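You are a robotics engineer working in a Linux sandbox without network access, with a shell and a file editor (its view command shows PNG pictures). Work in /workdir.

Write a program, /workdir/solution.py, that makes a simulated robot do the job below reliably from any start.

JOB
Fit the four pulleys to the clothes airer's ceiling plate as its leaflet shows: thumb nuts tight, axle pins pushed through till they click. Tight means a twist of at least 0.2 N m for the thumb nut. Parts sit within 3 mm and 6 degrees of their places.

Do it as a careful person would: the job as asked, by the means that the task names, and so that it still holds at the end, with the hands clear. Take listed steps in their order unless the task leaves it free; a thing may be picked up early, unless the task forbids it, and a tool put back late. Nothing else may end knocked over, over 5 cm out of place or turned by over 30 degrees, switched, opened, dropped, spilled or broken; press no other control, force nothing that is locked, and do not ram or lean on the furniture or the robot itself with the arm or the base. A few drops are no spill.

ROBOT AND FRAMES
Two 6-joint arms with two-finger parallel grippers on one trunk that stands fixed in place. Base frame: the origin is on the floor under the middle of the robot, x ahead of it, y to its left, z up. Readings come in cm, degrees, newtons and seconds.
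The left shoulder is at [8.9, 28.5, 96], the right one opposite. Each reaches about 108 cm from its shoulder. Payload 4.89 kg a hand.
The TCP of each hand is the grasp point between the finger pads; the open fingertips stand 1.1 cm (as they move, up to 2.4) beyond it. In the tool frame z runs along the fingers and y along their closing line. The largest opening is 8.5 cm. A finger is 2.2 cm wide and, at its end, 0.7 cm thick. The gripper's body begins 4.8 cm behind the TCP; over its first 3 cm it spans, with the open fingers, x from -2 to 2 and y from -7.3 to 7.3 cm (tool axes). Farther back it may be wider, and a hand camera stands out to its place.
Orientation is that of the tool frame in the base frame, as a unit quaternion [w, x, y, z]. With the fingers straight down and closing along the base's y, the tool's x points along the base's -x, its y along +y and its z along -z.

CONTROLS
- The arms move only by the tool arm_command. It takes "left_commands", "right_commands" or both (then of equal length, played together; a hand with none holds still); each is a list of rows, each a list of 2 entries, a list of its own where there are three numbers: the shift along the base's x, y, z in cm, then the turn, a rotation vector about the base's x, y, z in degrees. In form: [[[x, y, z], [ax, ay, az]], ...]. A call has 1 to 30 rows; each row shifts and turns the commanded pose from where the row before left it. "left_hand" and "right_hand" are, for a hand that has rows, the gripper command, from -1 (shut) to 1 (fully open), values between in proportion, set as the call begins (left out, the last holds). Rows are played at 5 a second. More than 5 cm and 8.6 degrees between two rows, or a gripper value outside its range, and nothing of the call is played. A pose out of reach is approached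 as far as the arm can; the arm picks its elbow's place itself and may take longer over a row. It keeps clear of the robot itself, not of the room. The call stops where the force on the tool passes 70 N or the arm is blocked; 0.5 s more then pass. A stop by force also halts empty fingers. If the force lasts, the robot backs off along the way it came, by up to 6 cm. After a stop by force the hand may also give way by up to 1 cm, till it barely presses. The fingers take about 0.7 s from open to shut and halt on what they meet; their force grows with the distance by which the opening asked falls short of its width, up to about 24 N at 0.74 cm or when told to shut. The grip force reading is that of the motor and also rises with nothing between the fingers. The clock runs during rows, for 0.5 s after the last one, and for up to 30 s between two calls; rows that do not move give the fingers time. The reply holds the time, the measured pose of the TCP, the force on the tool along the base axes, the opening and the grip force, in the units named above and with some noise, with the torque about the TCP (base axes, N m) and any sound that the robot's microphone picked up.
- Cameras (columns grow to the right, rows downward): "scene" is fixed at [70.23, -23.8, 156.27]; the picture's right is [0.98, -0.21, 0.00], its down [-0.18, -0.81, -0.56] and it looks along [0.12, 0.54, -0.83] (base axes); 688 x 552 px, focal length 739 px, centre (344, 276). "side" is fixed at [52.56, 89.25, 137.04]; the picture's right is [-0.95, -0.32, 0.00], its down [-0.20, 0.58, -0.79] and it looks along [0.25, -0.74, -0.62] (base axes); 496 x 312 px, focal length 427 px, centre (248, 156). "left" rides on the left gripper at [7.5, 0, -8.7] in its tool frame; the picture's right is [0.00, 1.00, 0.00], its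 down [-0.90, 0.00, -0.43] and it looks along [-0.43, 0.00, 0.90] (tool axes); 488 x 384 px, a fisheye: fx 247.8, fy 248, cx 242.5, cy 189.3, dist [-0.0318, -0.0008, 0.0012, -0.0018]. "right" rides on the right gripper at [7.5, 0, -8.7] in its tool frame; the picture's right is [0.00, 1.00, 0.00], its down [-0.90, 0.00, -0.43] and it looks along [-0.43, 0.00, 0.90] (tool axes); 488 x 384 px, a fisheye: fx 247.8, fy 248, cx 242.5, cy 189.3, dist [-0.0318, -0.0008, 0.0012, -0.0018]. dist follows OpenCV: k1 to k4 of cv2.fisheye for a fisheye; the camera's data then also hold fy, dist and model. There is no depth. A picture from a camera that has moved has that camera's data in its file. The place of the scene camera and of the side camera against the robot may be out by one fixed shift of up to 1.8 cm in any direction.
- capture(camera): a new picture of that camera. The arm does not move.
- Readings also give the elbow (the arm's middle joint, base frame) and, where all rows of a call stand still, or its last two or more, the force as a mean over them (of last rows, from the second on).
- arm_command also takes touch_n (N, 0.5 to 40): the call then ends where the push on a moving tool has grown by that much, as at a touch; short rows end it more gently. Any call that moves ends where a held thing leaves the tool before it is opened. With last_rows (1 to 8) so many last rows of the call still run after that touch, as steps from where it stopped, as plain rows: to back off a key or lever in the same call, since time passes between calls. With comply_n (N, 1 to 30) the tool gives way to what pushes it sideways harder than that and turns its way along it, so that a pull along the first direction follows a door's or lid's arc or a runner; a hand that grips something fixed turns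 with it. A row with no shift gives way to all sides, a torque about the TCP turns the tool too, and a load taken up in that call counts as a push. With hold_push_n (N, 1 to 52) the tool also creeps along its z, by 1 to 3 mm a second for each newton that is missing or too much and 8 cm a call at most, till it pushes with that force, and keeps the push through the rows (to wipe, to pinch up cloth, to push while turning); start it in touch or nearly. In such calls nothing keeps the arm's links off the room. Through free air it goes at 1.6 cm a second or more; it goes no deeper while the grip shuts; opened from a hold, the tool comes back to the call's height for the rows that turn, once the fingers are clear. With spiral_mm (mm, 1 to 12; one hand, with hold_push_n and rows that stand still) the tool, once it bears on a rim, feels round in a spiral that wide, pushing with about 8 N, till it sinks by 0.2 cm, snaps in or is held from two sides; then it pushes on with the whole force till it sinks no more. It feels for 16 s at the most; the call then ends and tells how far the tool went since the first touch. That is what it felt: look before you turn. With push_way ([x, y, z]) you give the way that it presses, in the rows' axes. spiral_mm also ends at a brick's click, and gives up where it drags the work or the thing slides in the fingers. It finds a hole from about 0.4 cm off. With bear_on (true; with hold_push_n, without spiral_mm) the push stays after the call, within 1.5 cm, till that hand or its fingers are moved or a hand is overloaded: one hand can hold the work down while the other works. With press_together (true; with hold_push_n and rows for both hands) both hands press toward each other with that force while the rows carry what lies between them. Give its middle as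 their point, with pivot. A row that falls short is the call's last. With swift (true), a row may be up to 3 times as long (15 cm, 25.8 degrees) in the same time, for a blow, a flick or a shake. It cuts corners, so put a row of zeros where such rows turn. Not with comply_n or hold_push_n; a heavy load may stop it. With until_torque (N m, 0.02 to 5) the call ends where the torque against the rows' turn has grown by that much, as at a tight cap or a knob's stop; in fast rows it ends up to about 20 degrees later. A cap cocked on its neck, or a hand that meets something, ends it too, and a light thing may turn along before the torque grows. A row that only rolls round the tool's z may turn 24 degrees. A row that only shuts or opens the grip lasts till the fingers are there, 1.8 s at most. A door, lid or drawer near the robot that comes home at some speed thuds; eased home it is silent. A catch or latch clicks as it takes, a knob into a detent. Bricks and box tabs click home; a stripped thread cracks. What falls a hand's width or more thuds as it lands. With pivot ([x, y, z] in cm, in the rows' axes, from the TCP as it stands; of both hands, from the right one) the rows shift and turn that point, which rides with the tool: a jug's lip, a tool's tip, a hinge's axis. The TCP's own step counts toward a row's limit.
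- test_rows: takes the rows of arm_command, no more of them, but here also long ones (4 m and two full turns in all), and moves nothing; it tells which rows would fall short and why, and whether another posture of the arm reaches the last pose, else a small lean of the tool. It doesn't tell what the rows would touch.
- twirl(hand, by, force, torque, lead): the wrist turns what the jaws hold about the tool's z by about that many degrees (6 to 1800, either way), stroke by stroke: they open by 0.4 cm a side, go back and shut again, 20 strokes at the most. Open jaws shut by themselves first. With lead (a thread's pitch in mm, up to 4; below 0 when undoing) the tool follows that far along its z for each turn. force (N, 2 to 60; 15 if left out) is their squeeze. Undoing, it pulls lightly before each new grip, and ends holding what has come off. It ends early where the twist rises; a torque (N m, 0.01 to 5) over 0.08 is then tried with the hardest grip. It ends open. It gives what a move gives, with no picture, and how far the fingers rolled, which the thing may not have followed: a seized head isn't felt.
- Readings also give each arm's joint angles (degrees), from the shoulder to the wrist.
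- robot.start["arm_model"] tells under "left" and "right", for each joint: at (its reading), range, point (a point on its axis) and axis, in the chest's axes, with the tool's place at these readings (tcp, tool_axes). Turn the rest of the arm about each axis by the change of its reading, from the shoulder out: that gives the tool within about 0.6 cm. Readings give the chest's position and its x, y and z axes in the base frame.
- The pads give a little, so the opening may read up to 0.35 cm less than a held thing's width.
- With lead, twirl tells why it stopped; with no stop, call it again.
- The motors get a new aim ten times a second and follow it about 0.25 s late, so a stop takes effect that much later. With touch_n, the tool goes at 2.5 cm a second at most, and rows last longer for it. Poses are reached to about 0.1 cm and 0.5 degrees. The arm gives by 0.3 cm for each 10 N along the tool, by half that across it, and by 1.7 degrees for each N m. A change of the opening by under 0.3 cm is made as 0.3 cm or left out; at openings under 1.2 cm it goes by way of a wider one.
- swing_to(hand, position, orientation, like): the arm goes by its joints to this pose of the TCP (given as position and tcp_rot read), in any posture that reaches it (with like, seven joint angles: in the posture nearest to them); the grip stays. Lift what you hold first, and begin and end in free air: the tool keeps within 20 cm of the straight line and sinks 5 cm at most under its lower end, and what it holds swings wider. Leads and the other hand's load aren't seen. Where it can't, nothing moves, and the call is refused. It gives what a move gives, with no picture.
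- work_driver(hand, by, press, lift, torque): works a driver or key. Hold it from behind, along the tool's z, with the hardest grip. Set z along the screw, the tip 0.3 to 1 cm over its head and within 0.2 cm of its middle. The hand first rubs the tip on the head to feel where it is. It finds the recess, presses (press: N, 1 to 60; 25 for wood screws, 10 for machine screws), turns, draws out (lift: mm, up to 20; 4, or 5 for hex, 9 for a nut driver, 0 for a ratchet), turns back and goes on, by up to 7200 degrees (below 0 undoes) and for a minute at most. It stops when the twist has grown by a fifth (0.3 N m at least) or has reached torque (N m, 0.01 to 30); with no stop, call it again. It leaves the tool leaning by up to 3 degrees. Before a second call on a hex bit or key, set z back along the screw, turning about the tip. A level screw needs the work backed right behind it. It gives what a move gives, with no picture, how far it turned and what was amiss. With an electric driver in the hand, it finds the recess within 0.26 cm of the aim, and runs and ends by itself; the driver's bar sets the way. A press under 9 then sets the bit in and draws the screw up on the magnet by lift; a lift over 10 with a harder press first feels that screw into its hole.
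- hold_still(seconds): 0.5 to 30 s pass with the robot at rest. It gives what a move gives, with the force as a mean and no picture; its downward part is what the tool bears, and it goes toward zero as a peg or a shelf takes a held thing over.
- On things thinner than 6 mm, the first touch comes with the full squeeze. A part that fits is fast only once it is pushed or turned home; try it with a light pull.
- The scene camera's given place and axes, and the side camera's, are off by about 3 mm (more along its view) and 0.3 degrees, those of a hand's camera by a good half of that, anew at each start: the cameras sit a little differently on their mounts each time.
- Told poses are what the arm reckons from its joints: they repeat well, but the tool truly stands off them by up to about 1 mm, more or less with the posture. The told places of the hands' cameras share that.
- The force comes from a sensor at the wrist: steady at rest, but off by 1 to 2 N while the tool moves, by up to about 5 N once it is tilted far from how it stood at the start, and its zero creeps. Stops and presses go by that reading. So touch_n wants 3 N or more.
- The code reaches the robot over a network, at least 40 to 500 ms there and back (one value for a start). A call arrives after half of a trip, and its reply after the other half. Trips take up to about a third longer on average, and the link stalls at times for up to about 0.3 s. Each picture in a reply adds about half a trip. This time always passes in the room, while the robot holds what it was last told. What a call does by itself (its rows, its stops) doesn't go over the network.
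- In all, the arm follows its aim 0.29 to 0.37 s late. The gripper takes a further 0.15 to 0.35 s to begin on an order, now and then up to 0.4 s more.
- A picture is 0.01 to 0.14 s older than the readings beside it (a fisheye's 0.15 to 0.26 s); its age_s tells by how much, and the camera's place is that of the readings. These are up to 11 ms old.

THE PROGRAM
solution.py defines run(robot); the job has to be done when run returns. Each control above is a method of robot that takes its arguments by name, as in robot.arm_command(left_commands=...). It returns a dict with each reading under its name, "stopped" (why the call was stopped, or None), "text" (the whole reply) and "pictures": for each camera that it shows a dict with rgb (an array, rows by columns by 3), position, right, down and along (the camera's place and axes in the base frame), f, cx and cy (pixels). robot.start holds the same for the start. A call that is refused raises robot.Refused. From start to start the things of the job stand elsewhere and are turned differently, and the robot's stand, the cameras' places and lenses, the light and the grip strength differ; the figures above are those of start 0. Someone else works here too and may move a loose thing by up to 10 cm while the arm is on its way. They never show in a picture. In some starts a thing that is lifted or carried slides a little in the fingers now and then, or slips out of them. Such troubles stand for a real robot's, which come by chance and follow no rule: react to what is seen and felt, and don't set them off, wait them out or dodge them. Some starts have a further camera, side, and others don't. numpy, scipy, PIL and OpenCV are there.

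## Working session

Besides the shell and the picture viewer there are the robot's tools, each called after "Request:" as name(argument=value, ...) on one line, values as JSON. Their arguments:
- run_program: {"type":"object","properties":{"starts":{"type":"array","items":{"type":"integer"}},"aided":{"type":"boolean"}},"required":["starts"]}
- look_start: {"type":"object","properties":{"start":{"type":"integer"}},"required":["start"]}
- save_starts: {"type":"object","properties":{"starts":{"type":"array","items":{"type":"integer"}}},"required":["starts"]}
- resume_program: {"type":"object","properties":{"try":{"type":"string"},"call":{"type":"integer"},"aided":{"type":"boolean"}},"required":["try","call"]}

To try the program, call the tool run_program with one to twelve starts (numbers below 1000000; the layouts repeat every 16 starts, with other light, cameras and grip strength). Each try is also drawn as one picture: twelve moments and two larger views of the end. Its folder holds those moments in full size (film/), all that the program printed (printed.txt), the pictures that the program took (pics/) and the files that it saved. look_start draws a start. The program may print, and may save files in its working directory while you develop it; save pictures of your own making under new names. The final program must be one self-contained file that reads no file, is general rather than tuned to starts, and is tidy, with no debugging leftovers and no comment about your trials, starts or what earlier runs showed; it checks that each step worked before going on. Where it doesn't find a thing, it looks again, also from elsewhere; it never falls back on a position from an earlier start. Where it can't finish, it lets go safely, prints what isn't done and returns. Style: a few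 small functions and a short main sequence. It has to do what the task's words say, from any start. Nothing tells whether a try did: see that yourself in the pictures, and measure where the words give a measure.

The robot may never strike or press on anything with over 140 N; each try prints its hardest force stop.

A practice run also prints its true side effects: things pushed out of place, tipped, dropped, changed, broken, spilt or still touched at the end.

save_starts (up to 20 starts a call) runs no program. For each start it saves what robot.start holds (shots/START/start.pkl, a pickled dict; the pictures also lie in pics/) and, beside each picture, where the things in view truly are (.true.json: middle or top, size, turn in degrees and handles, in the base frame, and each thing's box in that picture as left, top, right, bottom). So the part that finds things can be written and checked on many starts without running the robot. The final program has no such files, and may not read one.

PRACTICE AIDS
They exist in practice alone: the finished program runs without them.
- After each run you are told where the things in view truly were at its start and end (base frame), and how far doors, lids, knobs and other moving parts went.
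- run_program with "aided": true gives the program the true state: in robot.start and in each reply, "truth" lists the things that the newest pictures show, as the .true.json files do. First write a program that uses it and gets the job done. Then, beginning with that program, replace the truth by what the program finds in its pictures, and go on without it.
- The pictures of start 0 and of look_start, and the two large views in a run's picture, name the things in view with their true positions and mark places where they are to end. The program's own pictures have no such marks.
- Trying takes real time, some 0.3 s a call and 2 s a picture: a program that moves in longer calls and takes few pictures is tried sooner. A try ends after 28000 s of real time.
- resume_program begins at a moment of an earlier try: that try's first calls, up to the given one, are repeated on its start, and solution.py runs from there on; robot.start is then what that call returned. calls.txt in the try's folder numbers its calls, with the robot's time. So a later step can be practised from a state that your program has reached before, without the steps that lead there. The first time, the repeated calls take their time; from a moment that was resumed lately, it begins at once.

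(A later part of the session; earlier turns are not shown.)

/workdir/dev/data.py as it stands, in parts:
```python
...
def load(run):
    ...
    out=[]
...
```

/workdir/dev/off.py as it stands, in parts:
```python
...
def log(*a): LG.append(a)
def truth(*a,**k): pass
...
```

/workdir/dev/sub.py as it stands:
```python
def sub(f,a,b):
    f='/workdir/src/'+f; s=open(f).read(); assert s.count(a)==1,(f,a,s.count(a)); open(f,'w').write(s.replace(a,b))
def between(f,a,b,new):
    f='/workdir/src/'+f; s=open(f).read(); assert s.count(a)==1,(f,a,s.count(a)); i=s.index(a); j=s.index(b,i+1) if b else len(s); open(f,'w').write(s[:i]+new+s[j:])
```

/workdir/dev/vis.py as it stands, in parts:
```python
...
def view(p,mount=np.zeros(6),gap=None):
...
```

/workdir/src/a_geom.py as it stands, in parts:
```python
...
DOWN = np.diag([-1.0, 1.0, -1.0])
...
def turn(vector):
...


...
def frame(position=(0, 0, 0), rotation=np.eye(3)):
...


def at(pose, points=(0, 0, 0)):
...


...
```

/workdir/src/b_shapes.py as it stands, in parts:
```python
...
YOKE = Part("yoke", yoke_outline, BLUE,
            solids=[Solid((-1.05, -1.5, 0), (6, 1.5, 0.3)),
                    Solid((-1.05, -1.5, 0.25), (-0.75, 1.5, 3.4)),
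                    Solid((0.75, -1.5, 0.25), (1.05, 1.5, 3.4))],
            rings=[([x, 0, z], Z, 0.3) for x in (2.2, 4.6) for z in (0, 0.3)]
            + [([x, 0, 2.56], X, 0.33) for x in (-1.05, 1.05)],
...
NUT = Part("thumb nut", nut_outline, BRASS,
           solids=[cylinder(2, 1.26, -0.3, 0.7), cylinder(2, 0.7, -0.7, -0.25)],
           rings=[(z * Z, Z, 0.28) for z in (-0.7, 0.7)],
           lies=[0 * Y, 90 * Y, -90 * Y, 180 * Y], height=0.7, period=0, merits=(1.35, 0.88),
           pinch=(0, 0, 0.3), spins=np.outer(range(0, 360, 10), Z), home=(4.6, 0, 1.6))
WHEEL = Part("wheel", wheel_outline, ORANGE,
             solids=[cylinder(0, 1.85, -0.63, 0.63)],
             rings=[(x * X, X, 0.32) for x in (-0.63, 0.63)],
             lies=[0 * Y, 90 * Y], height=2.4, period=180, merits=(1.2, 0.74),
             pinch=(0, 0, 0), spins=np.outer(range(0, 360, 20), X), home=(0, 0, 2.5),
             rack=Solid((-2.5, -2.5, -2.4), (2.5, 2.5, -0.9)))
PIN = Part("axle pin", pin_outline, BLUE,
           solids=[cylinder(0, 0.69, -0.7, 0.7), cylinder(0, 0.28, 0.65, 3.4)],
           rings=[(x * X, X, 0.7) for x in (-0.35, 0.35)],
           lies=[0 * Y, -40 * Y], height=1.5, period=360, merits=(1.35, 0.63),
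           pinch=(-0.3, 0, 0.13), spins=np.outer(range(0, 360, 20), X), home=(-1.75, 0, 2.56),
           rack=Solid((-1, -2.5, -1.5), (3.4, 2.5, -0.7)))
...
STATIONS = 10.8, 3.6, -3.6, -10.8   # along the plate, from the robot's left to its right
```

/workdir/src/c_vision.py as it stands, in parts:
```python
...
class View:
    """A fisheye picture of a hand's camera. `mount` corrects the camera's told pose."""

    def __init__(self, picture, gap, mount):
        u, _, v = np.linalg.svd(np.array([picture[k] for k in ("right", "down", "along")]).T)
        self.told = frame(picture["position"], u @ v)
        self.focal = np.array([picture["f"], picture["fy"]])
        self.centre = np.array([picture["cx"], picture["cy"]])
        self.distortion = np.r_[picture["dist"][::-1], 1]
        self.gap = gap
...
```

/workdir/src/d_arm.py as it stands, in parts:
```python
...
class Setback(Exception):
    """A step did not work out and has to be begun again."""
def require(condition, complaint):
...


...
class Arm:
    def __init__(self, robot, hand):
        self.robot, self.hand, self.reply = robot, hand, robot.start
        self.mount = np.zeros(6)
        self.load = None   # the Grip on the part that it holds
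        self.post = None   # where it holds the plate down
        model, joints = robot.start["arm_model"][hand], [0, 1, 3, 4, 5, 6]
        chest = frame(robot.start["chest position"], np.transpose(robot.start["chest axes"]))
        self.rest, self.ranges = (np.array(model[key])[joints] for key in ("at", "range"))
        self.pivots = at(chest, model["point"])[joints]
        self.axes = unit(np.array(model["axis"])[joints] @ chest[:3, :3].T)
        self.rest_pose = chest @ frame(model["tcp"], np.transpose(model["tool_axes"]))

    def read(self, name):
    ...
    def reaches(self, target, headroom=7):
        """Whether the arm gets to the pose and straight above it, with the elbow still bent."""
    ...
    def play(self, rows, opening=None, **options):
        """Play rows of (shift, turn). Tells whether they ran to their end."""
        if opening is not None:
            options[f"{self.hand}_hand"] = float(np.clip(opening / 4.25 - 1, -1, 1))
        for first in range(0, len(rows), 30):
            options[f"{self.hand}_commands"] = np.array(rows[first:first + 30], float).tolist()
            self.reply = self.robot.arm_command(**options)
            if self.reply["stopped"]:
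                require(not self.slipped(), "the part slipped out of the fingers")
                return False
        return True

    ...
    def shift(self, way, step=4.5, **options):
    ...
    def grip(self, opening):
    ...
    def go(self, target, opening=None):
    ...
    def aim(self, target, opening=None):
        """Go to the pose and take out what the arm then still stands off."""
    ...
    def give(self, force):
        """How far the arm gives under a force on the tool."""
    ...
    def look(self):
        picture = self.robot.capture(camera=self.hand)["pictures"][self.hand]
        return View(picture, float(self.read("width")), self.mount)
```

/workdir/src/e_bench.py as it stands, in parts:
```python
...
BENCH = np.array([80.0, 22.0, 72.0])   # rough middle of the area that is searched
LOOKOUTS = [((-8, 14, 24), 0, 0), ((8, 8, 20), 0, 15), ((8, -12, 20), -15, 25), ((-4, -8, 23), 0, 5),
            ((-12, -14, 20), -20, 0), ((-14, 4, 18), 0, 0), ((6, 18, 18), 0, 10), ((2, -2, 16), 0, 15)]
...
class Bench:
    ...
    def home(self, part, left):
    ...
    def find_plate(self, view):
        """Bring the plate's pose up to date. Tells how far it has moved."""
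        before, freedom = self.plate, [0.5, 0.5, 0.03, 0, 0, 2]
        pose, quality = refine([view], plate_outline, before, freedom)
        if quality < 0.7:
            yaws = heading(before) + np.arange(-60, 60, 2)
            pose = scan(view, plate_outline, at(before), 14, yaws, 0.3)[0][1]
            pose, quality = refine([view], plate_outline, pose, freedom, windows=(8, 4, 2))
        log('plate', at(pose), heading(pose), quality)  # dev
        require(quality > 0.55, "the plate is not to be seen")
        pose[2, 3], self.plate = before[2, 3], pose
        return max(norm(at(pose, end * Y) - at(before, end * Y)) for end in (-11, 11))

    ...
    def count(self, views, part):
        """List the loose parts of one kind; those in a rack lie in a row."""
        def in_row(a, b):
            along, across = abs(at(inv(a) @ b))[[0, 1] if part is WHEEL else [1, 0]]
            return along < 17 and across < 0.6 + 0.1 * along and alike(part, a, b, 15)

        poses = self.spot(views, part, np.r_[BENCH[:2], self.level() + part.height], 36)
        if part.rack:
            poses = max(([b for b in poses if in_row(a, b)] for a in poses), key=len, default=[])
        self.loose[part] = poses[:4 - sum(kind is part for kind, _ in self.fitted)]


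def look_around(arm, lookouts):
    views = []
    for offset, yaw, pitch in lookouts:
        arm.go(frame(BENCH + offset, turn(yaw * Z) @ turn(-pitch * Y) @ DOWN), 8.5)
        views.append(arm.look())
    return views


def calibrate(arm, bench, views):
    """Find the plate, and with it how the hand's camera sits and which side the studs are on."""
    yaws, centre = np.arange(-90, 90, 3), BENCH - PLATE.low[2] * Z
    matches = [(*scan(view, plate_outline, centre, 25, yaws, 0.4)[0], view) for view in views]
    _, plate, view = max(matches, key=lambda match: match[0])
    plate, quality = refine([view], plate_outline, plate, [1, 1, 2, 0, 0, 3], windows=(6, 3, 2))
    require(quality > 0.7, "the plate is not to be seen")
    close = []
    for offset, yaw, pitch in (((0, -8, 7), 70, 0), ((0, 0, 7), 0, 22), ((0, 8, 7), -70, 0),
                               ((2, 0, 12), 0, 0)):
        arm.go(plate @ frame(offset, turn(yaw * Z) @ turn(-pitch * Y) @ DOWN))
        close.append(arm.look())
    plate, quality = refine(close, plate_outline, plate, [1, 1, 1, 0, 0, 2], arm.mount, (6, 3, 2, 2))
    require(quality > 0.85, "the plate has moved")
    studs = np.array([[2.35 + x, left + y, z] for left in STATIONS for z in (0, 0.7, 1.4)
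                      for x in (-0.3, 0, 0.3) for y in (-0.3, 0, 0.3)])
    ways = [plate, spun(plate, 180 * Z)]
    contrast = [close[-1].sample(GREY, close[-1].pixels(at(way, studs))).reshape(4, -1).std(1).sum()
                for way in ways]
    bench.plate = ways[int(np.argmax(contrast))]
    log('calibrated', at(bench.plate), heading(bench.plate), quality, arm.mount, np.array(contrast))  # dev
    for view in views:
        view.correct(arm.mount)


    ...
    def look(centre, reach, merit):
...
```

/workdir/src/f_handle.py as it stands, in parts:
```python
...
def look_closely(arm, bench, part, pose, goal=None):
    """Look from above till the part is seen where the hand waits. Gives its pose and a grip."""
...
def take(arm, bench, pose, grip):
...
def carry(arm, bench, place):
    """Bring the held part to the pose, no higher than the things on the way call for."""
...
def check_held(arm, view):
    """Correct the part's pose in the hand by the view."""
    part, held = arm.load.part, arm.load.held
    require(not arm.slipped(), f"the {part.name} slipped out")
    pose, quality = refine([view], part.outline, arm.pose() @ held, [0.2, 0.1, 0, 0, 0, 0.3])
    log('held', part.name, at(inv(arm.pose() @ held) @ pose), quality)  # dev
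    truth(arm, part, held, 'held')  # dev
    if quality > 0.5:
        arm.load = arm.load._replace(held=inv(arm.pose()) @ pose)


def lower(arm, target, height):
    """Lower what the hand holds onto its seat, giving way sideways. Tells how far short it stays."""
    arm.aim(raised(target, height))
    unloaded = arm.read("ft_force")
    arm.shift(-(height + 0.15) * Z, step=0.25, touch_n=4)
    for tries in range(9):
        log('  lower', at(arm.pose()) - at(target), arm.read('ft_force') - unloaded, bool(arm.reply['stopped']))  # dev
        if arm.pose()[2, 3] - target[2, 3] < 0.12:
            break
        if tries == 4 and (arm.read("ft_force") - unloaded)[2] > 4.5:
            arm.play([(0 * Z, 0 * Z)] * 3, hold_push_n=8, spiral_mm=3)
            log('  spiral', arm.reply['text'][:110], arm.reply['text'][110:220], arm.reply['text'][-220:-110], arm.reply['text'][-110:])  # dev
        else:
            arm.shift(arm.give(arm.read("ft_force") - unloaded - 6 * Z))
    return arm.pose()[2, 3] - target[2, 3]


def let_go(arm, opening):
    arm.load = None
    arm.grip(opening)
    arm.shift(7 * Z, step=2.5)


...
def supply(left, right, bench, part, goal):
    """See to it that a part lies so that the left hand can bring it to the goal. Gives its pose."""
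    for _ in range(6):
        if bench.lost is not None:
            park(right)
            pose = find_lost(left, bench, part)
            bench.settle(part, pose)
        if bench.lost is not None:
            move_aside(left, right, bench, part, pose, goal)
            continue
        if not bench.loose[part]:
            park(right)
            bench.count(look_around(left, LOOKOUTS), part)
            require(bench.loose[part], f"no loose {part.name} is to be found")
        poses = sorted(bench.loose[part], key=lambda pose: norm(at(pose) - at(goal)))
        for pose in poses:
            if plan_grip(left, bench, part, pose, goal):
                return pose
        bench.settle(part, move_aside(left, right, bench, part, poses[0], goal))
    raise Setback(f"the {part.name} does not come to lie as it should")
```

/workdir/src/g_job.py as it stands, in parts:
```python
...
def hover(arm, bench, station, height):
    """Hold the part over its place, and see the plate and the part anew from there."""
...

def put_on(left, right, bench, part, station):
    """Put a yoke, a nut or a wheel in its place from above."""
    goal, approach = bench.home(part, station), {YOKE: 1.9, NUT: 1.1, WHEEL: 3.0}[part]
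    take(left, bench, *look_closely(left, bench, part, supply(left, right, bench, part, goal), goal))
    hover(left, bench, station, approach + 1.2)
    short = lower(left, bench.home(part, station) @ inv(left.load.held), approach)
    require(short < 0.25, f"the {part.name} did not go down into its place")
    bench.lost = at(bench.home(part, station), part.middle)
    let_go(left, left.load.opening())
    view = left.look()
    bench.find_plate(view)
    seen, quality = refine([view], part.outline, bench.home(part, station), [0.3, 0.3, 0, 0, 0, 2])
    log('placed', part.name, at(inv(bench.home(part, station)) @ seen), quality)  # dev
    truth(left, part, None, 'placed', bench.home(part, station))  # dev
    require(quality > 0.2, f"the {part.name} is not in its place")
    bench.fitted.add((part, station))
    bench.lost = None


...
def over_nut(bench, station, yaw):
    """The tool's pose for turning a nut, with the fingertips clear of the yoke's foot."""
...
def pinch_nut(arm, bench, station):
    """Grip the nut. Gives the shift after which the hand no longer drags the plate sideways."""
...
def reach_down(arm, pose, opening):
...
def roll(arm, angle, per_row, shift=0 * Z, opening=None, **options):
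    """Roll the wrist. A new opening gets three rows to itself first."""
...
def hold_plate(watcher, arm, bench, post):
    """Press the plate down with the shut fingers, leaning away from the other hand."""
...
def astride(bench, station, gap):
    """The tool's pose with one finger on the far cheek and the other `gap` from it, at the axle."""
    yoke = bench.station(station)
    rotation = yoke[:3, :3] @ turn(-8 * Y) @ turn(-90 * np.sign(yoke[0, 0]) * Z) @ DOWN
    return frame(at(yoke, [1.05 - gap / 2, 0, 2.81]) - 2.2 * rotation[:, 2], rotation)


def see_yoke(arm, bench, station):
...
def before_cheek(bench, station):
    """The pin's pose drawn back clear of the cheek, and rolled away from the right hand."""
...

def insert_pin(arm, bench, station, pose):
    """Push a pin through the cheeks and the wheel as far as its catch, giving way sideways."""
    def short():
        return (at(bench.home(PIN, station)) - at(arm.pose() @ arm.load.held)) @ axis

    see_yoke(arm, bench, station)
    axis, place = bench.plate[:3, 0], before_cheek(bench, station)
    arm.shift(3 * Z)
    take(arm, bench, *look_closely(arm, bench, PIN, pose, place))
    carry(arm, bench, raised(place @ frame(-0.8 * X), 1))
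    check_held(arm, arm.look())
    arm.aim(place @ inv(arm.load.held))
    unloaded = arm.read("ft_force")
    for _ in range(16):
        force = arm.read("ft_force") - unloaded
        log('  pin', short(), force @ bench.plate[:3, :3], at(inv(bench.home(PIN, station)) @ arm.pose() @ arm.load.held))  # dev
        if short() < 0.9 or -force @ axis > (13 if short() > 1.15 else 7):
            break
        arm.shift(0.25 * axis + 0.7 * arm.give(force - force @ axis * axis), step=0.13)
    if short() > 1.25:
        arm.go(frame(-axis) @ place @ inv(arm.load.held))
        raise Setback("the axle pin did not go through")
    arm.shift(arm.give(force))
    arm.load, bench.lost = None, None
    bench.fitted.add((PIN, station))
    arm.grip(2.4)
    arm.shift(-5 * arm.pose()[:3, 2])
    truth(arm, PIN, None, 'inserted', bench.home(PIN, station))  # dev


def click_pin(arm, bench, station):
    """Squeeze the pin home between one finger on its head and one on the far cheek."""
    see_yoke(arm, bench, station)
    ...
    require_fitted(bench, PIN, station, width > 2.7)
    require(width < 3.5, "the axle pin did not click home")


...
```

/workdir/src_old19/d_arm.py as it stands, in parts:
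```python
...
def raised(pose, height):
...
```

```bash
cd /workdir && cp -r src src_old20 && cd dev && python - <<'EOF'
from sub import *
# plate fit
sub('e_bench.py','[0.5, 0.5, 0.03, 0, 0, 2]','[0.5, 0.5, 0, 0, 0, 2]')
sub('e_bench.py','        pose[2, 3], self.plate = before[2, 3], pose\n','        self.plate = pose\n')
sub('d_arm.py','return View(picture, float(self.read("width")), self.mount)','return View(picture, 0 if self.load else float(self.read("width")), self.mount)')
sub('c_vision.py','''    """A fisheye picture of a hand's camera. `mount` corrects the camera's told pose."""''','''    """A fisheye picture of a hand's camera. `gap` is how much shows between the fingers, and
    `mount` corrects the camera's told pose."""''')
sub('f_handle.py','''    part, held = arm.load.part, arm.load.held
''','''    part, held, view.gap = arm.load.part, arm.load.held, arm.load.width
''')
# counting
sub('e_bench.py','''            poses = max(([b for b in poses if in_row(a, b)] for a in poses), key=len, default=[])''','''            poses = max(([b for b in poses if in_row(a, b)][:4] for a in poses), key=len, default=[])''')
sub('b_shapes.py','merits=(1.2, 0.74)','merits=(1.3, 0.74)')
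between('e_bench.py','def look_around','def calibrate','''def look_around(arm, lookouts, scatter=0):
    """Views from the lookouts, or from up to `scatter` beside them."""
    views = []
    for offset, yaw, pitch in lookouts:
        x, y, spin = np.random.default_rng().uniform(-scatter, scatter, 3)
        pose = frame(BENCH + offset + [x, y, 0], turn((yaw + 4 * spin) * Z) @ turn(-pitch * Y) @ DOWN)
        if not scatter or arm.reaches(pose, 0):
            arm.go(pose, 8.5)
            views.append(arm.look())
    return views


''')
sub('f_handle.py','bench.count(look_around(left, LOOKOUTS), part)','bench.count(look_around(left, LOOKOUTS, 6), part)')
# lowering
between('f_handle.py','def lower(','def let_go','''def asides(way, first):
    """Small shifts across the way by which a hole is sought."""
    return [0 * Z] + [0.16 * turn(angle * way) @ first for angle in (0, 180, 60, 240, 120, 300)]


def lower(arm, target, height):
    """Lower what the hand holds onto its seat, giving way sideways. Tells how far short it stays."""
    arm.aim(raised(target, height))
    unloaded, stalls = arm.read("ft_force"), 0
    arm.shift(-(height + 0.15) * Z, step=0.25, touch_n=4)
    for _ in range(20):
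        force, short = arm.read("ft_force") - unloaded, arm.pose()[2, 3] - target[2, 3]
        log('  lower', at(arm.pose()) - at(target), force, bool(arm.reply['stopped']))  # dev
        stalls += force[2] > 2.5
        if short < 0.12 or stalls == 4:
            break
        arm.shift(arm.give(force - 6 * Z))
    return short


''')
between('g_job.py','def put_on','    bench.lost = at(bench.home(part, station), part.middle)\n    let_go','''def put_on(left, right, bench, part, station):
    """Put a yoke, a nut or a wheel in its place from above."""
    goal = bench.home(part, station)
    approach, slack = {YOKE: (1.9, 0.25), NUT: (1.1, 0.25), WHEEL: (3.0, 0.6)}[part]
    take(left, bench, *look_closely(left, bench, part, supply(left, right, bench, part, goal), goal))
    hover(left, bench, station, approach + 1.2)
    target = bench.home(part, station) @ inv(left.load.held)
    require(any(lower(left, frame(aside) @ target, approach) < slack for aside in asides(Z, X)),
            f"the {part.name} did not go down into its place")
''')
sub('g_job.py','require(quality > 0.2,','require(quality > 0.35,')
# pins
between('g_job.py','def insert_pin','    arm.load, bench.lost = None, None','''def push_pin(arm, start, home):
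    """Push the pin toward its catch, giving way sideways. Tells whether it got there."""
    arm.aim(start @ inv(arm.load.held))
    axis, unloaded = home[:3, 0], arm.read("ft_force")
    for _ in range(16):
        force, short = arm.read("ft_force") - unloaded, (at(home) - at(arm.pose() @ arm.load.held)) @ axis
        log('  pin', short, force @ home[:3, :3], at(inv(home) @ arm.pose() @ arm.load.held))  # dev
        if short < 0.9 or -force @ axis > (13 if short > 1.15 else 7):
            break
        arm.shift(0.25 * axis + 0.7 * arm.give(force - force @ axis * axis), step=0.13)
    arm.shift(arm.give(force))
    return short < 1.25


def insert_pin(arm, bench, station, pose):
    """Put a pin through the cheeks and the wheel as far as its catch."""
    see_yoke(arm, bench, station)
    home, place, arm.heard_click = bench.home(PIN, station), before_cheek(bench, station), False
    arm.shift(3 * Z)
    take(arm, bench, *look_closely(arm, bench, PIN, pose, place))
    carry(arm, bench, raised(place @ frame(-0.8 * X), 1))
    check_held(arm, arm.look())
    if not any(push_pin(arm, frame(aside) @ place, home) for aside in asides(home[:3, 0], Z)):
        arm.go(place @ frame(-X) @ inv(arm.load.held))
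        raise Setback("the axle pin did not go through")
''')
sub('d_arm.py','''        self.post = None   # where it holds the plate down
''','''        self.post = None   # where it holds the plate down
        self.heard_click = False
''')
sub('d_arm.py','''            if self.reply["stopped"]:
''','''            self.heard_click |= "snap" in self.reply["text"]
            if self.reply["stopped"]:
''')
sub('g_job.py','[1.05 - gap / 2, 0, 2.81]','[1.05 - gap / 2, 0, 2.95]')
sub('g_job.py','''    """Squeeze the pin home between one finger on its head and one on the far cheek."""''','''    """Squeeze the pin home between one finger on its head and one on the far cheek. That finger
    may end on the pin's tip instead; then the click has to tell."""''')
sub('g_job.py','require(width < 3.5, "the axle pin did not click home")','require(width < (3.75 if arm.heard_click else 3.5), "the axle pin did not click home")')
EOF
cd /workdir; cat > dev/exp2.py <<'EOF'

# experiment: one station; torque readings; aim errors; dropped parts
import random as _r
ST = _r.choice(STATIONS)
def torque_test(left, right, bench, station):
    hold_plate(left, right, bench, (-3.3, -14.9, 90))
    left.go(raised(over_nut(bench, station, -75), 5), 3.7)
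    bench.find_plate(left.look())
    tz = lambda: float(left.read('ft_torque')[2])
    for mode in ('plain', 'steps', 'fast', 'twirl'):
        reach_down(left, over_nut(bench, station, -75), 3.7)
        t0 = tz()
        left.shift(pinch_nut(left, bench, station))
        out = [t0, tz()]
        if mode == 'plain':
            s = roll(left, -30, 4, until_torque=0.3); out += [float(s), tz()]
            roll(left, -10, 4); out.append(tz())
        if mode == 'steps':
            for _ in range(6):
                roll(left, -3.9, 4); out.append(tz())
        if mode == 'fast':
            roll(left, -30, 16); out.append(tz())
        if mode == 'twirl':
            left.reply = left.robot.twirl(hand='left', by=30, torque=0.22, force=60)
            for l in left.reply['text'].split('\n'):
                if not l.startswith(('left_', 'right_', 'chest')): log('     ', l[:110], l[110:220], l[220:330])
        else:
            for _ in range(2):
                left.play([(0*Z, 0*Z)]); out.append(tz())
            log('keys', [k for k in left.reply if not k.startswith('right')][:9], [k for k in left.reply if not k.startswith('right')][9:]) if mode == 'plain' else 0
        log('TORQUE', mode, left.read('grasp_force'), np.array(out))
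        let_go(left, 3.7)
        truth(left, NUT, None, 'twisted', bench.home(NUT, station))
def leaflet():
    yield "find the plate and the parts", survey
    yield "set yoke 1", put_on, YOKE, ST
    yield "screw thumb nut 1 on", screw_on, ST
    yield "tighten thumb nut 1", torque_test, ST
    yield "free the plate", draw_back
    yield "set wheel 1", put_on, WHEEL, ST
    yield "fit axle pin 1", fit_pin, ST
_asides = asides
def asides(way, first):
    e = 0.2 * turn(_r.uniform(0, 360) * way) @ first
    log('INJECT aim error', e)
    return [a + e for a in _asides(way, first)]
_follow, DROP = Arm.follow, {_r.choice([WHEEL, PIN]), PIN}
def follow(self, poses, opening=None):
    if self.load and self.load.part in DROP and len(poses) > 5:
        DROP.remove(self.load.part)
        _follow(self, poses[:_r.randint(2, len(poses))])
        log('INJECT drop', self.load.part.name, at(self.pose() @ self.load.held, self.load.part.middle))
        load, self.load = self.load, None
        self.grip(load.width + 0.7); self.shift(3 * Z); self.grip(0); self.load = load
        raise Setback('the part slipped out of the fingers (injected)')
    _follow(self, poses, opening)
Arm.follow = follow
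EOF
./build.sh dev ../dev/exp2.py; cd dev; python u2.py 0 | head -2 | cut -c1-150
```

```text
0 23/0>3 -6/0>4 -20/5>3 -29/0>3 | -19/0>4 -30/0>4 -30/0>4 -19/25>4o[3s] | -2/0>4 -2/0>4 -2/0>4 -2/0>4 | 2/0>4 2/0>4 2/0>4 2/0>4 | 3
2 -9/0>1 13/0>1 4/5>0 9/15>0 | -19/0>1 -30/0>0 -30/0>0 -30/25>0o[3s] | 7/0>0 7/0>0 7/0>0 7/0>0 | 0/0>1 0/0>1 0/0>1 0/0>1 | 3
Traceback (most recent call last):
  File "/workdir/dev/u2.py", line 23, in <module>
    print(st,' '.join(out),round(time.time()-t00),flush=True)
    ~~~~~^^^^^^^^^^^^^^^^^^^^^^^^^^^^^^^^^^^^^^^^^^^^^^^^^^^^
BrokenPipeError: [Errno 32] Broken pipe
Exception ignored on flushing sys.stdout:
BrokenPipeError: [Errno 32] Broken pipe
```

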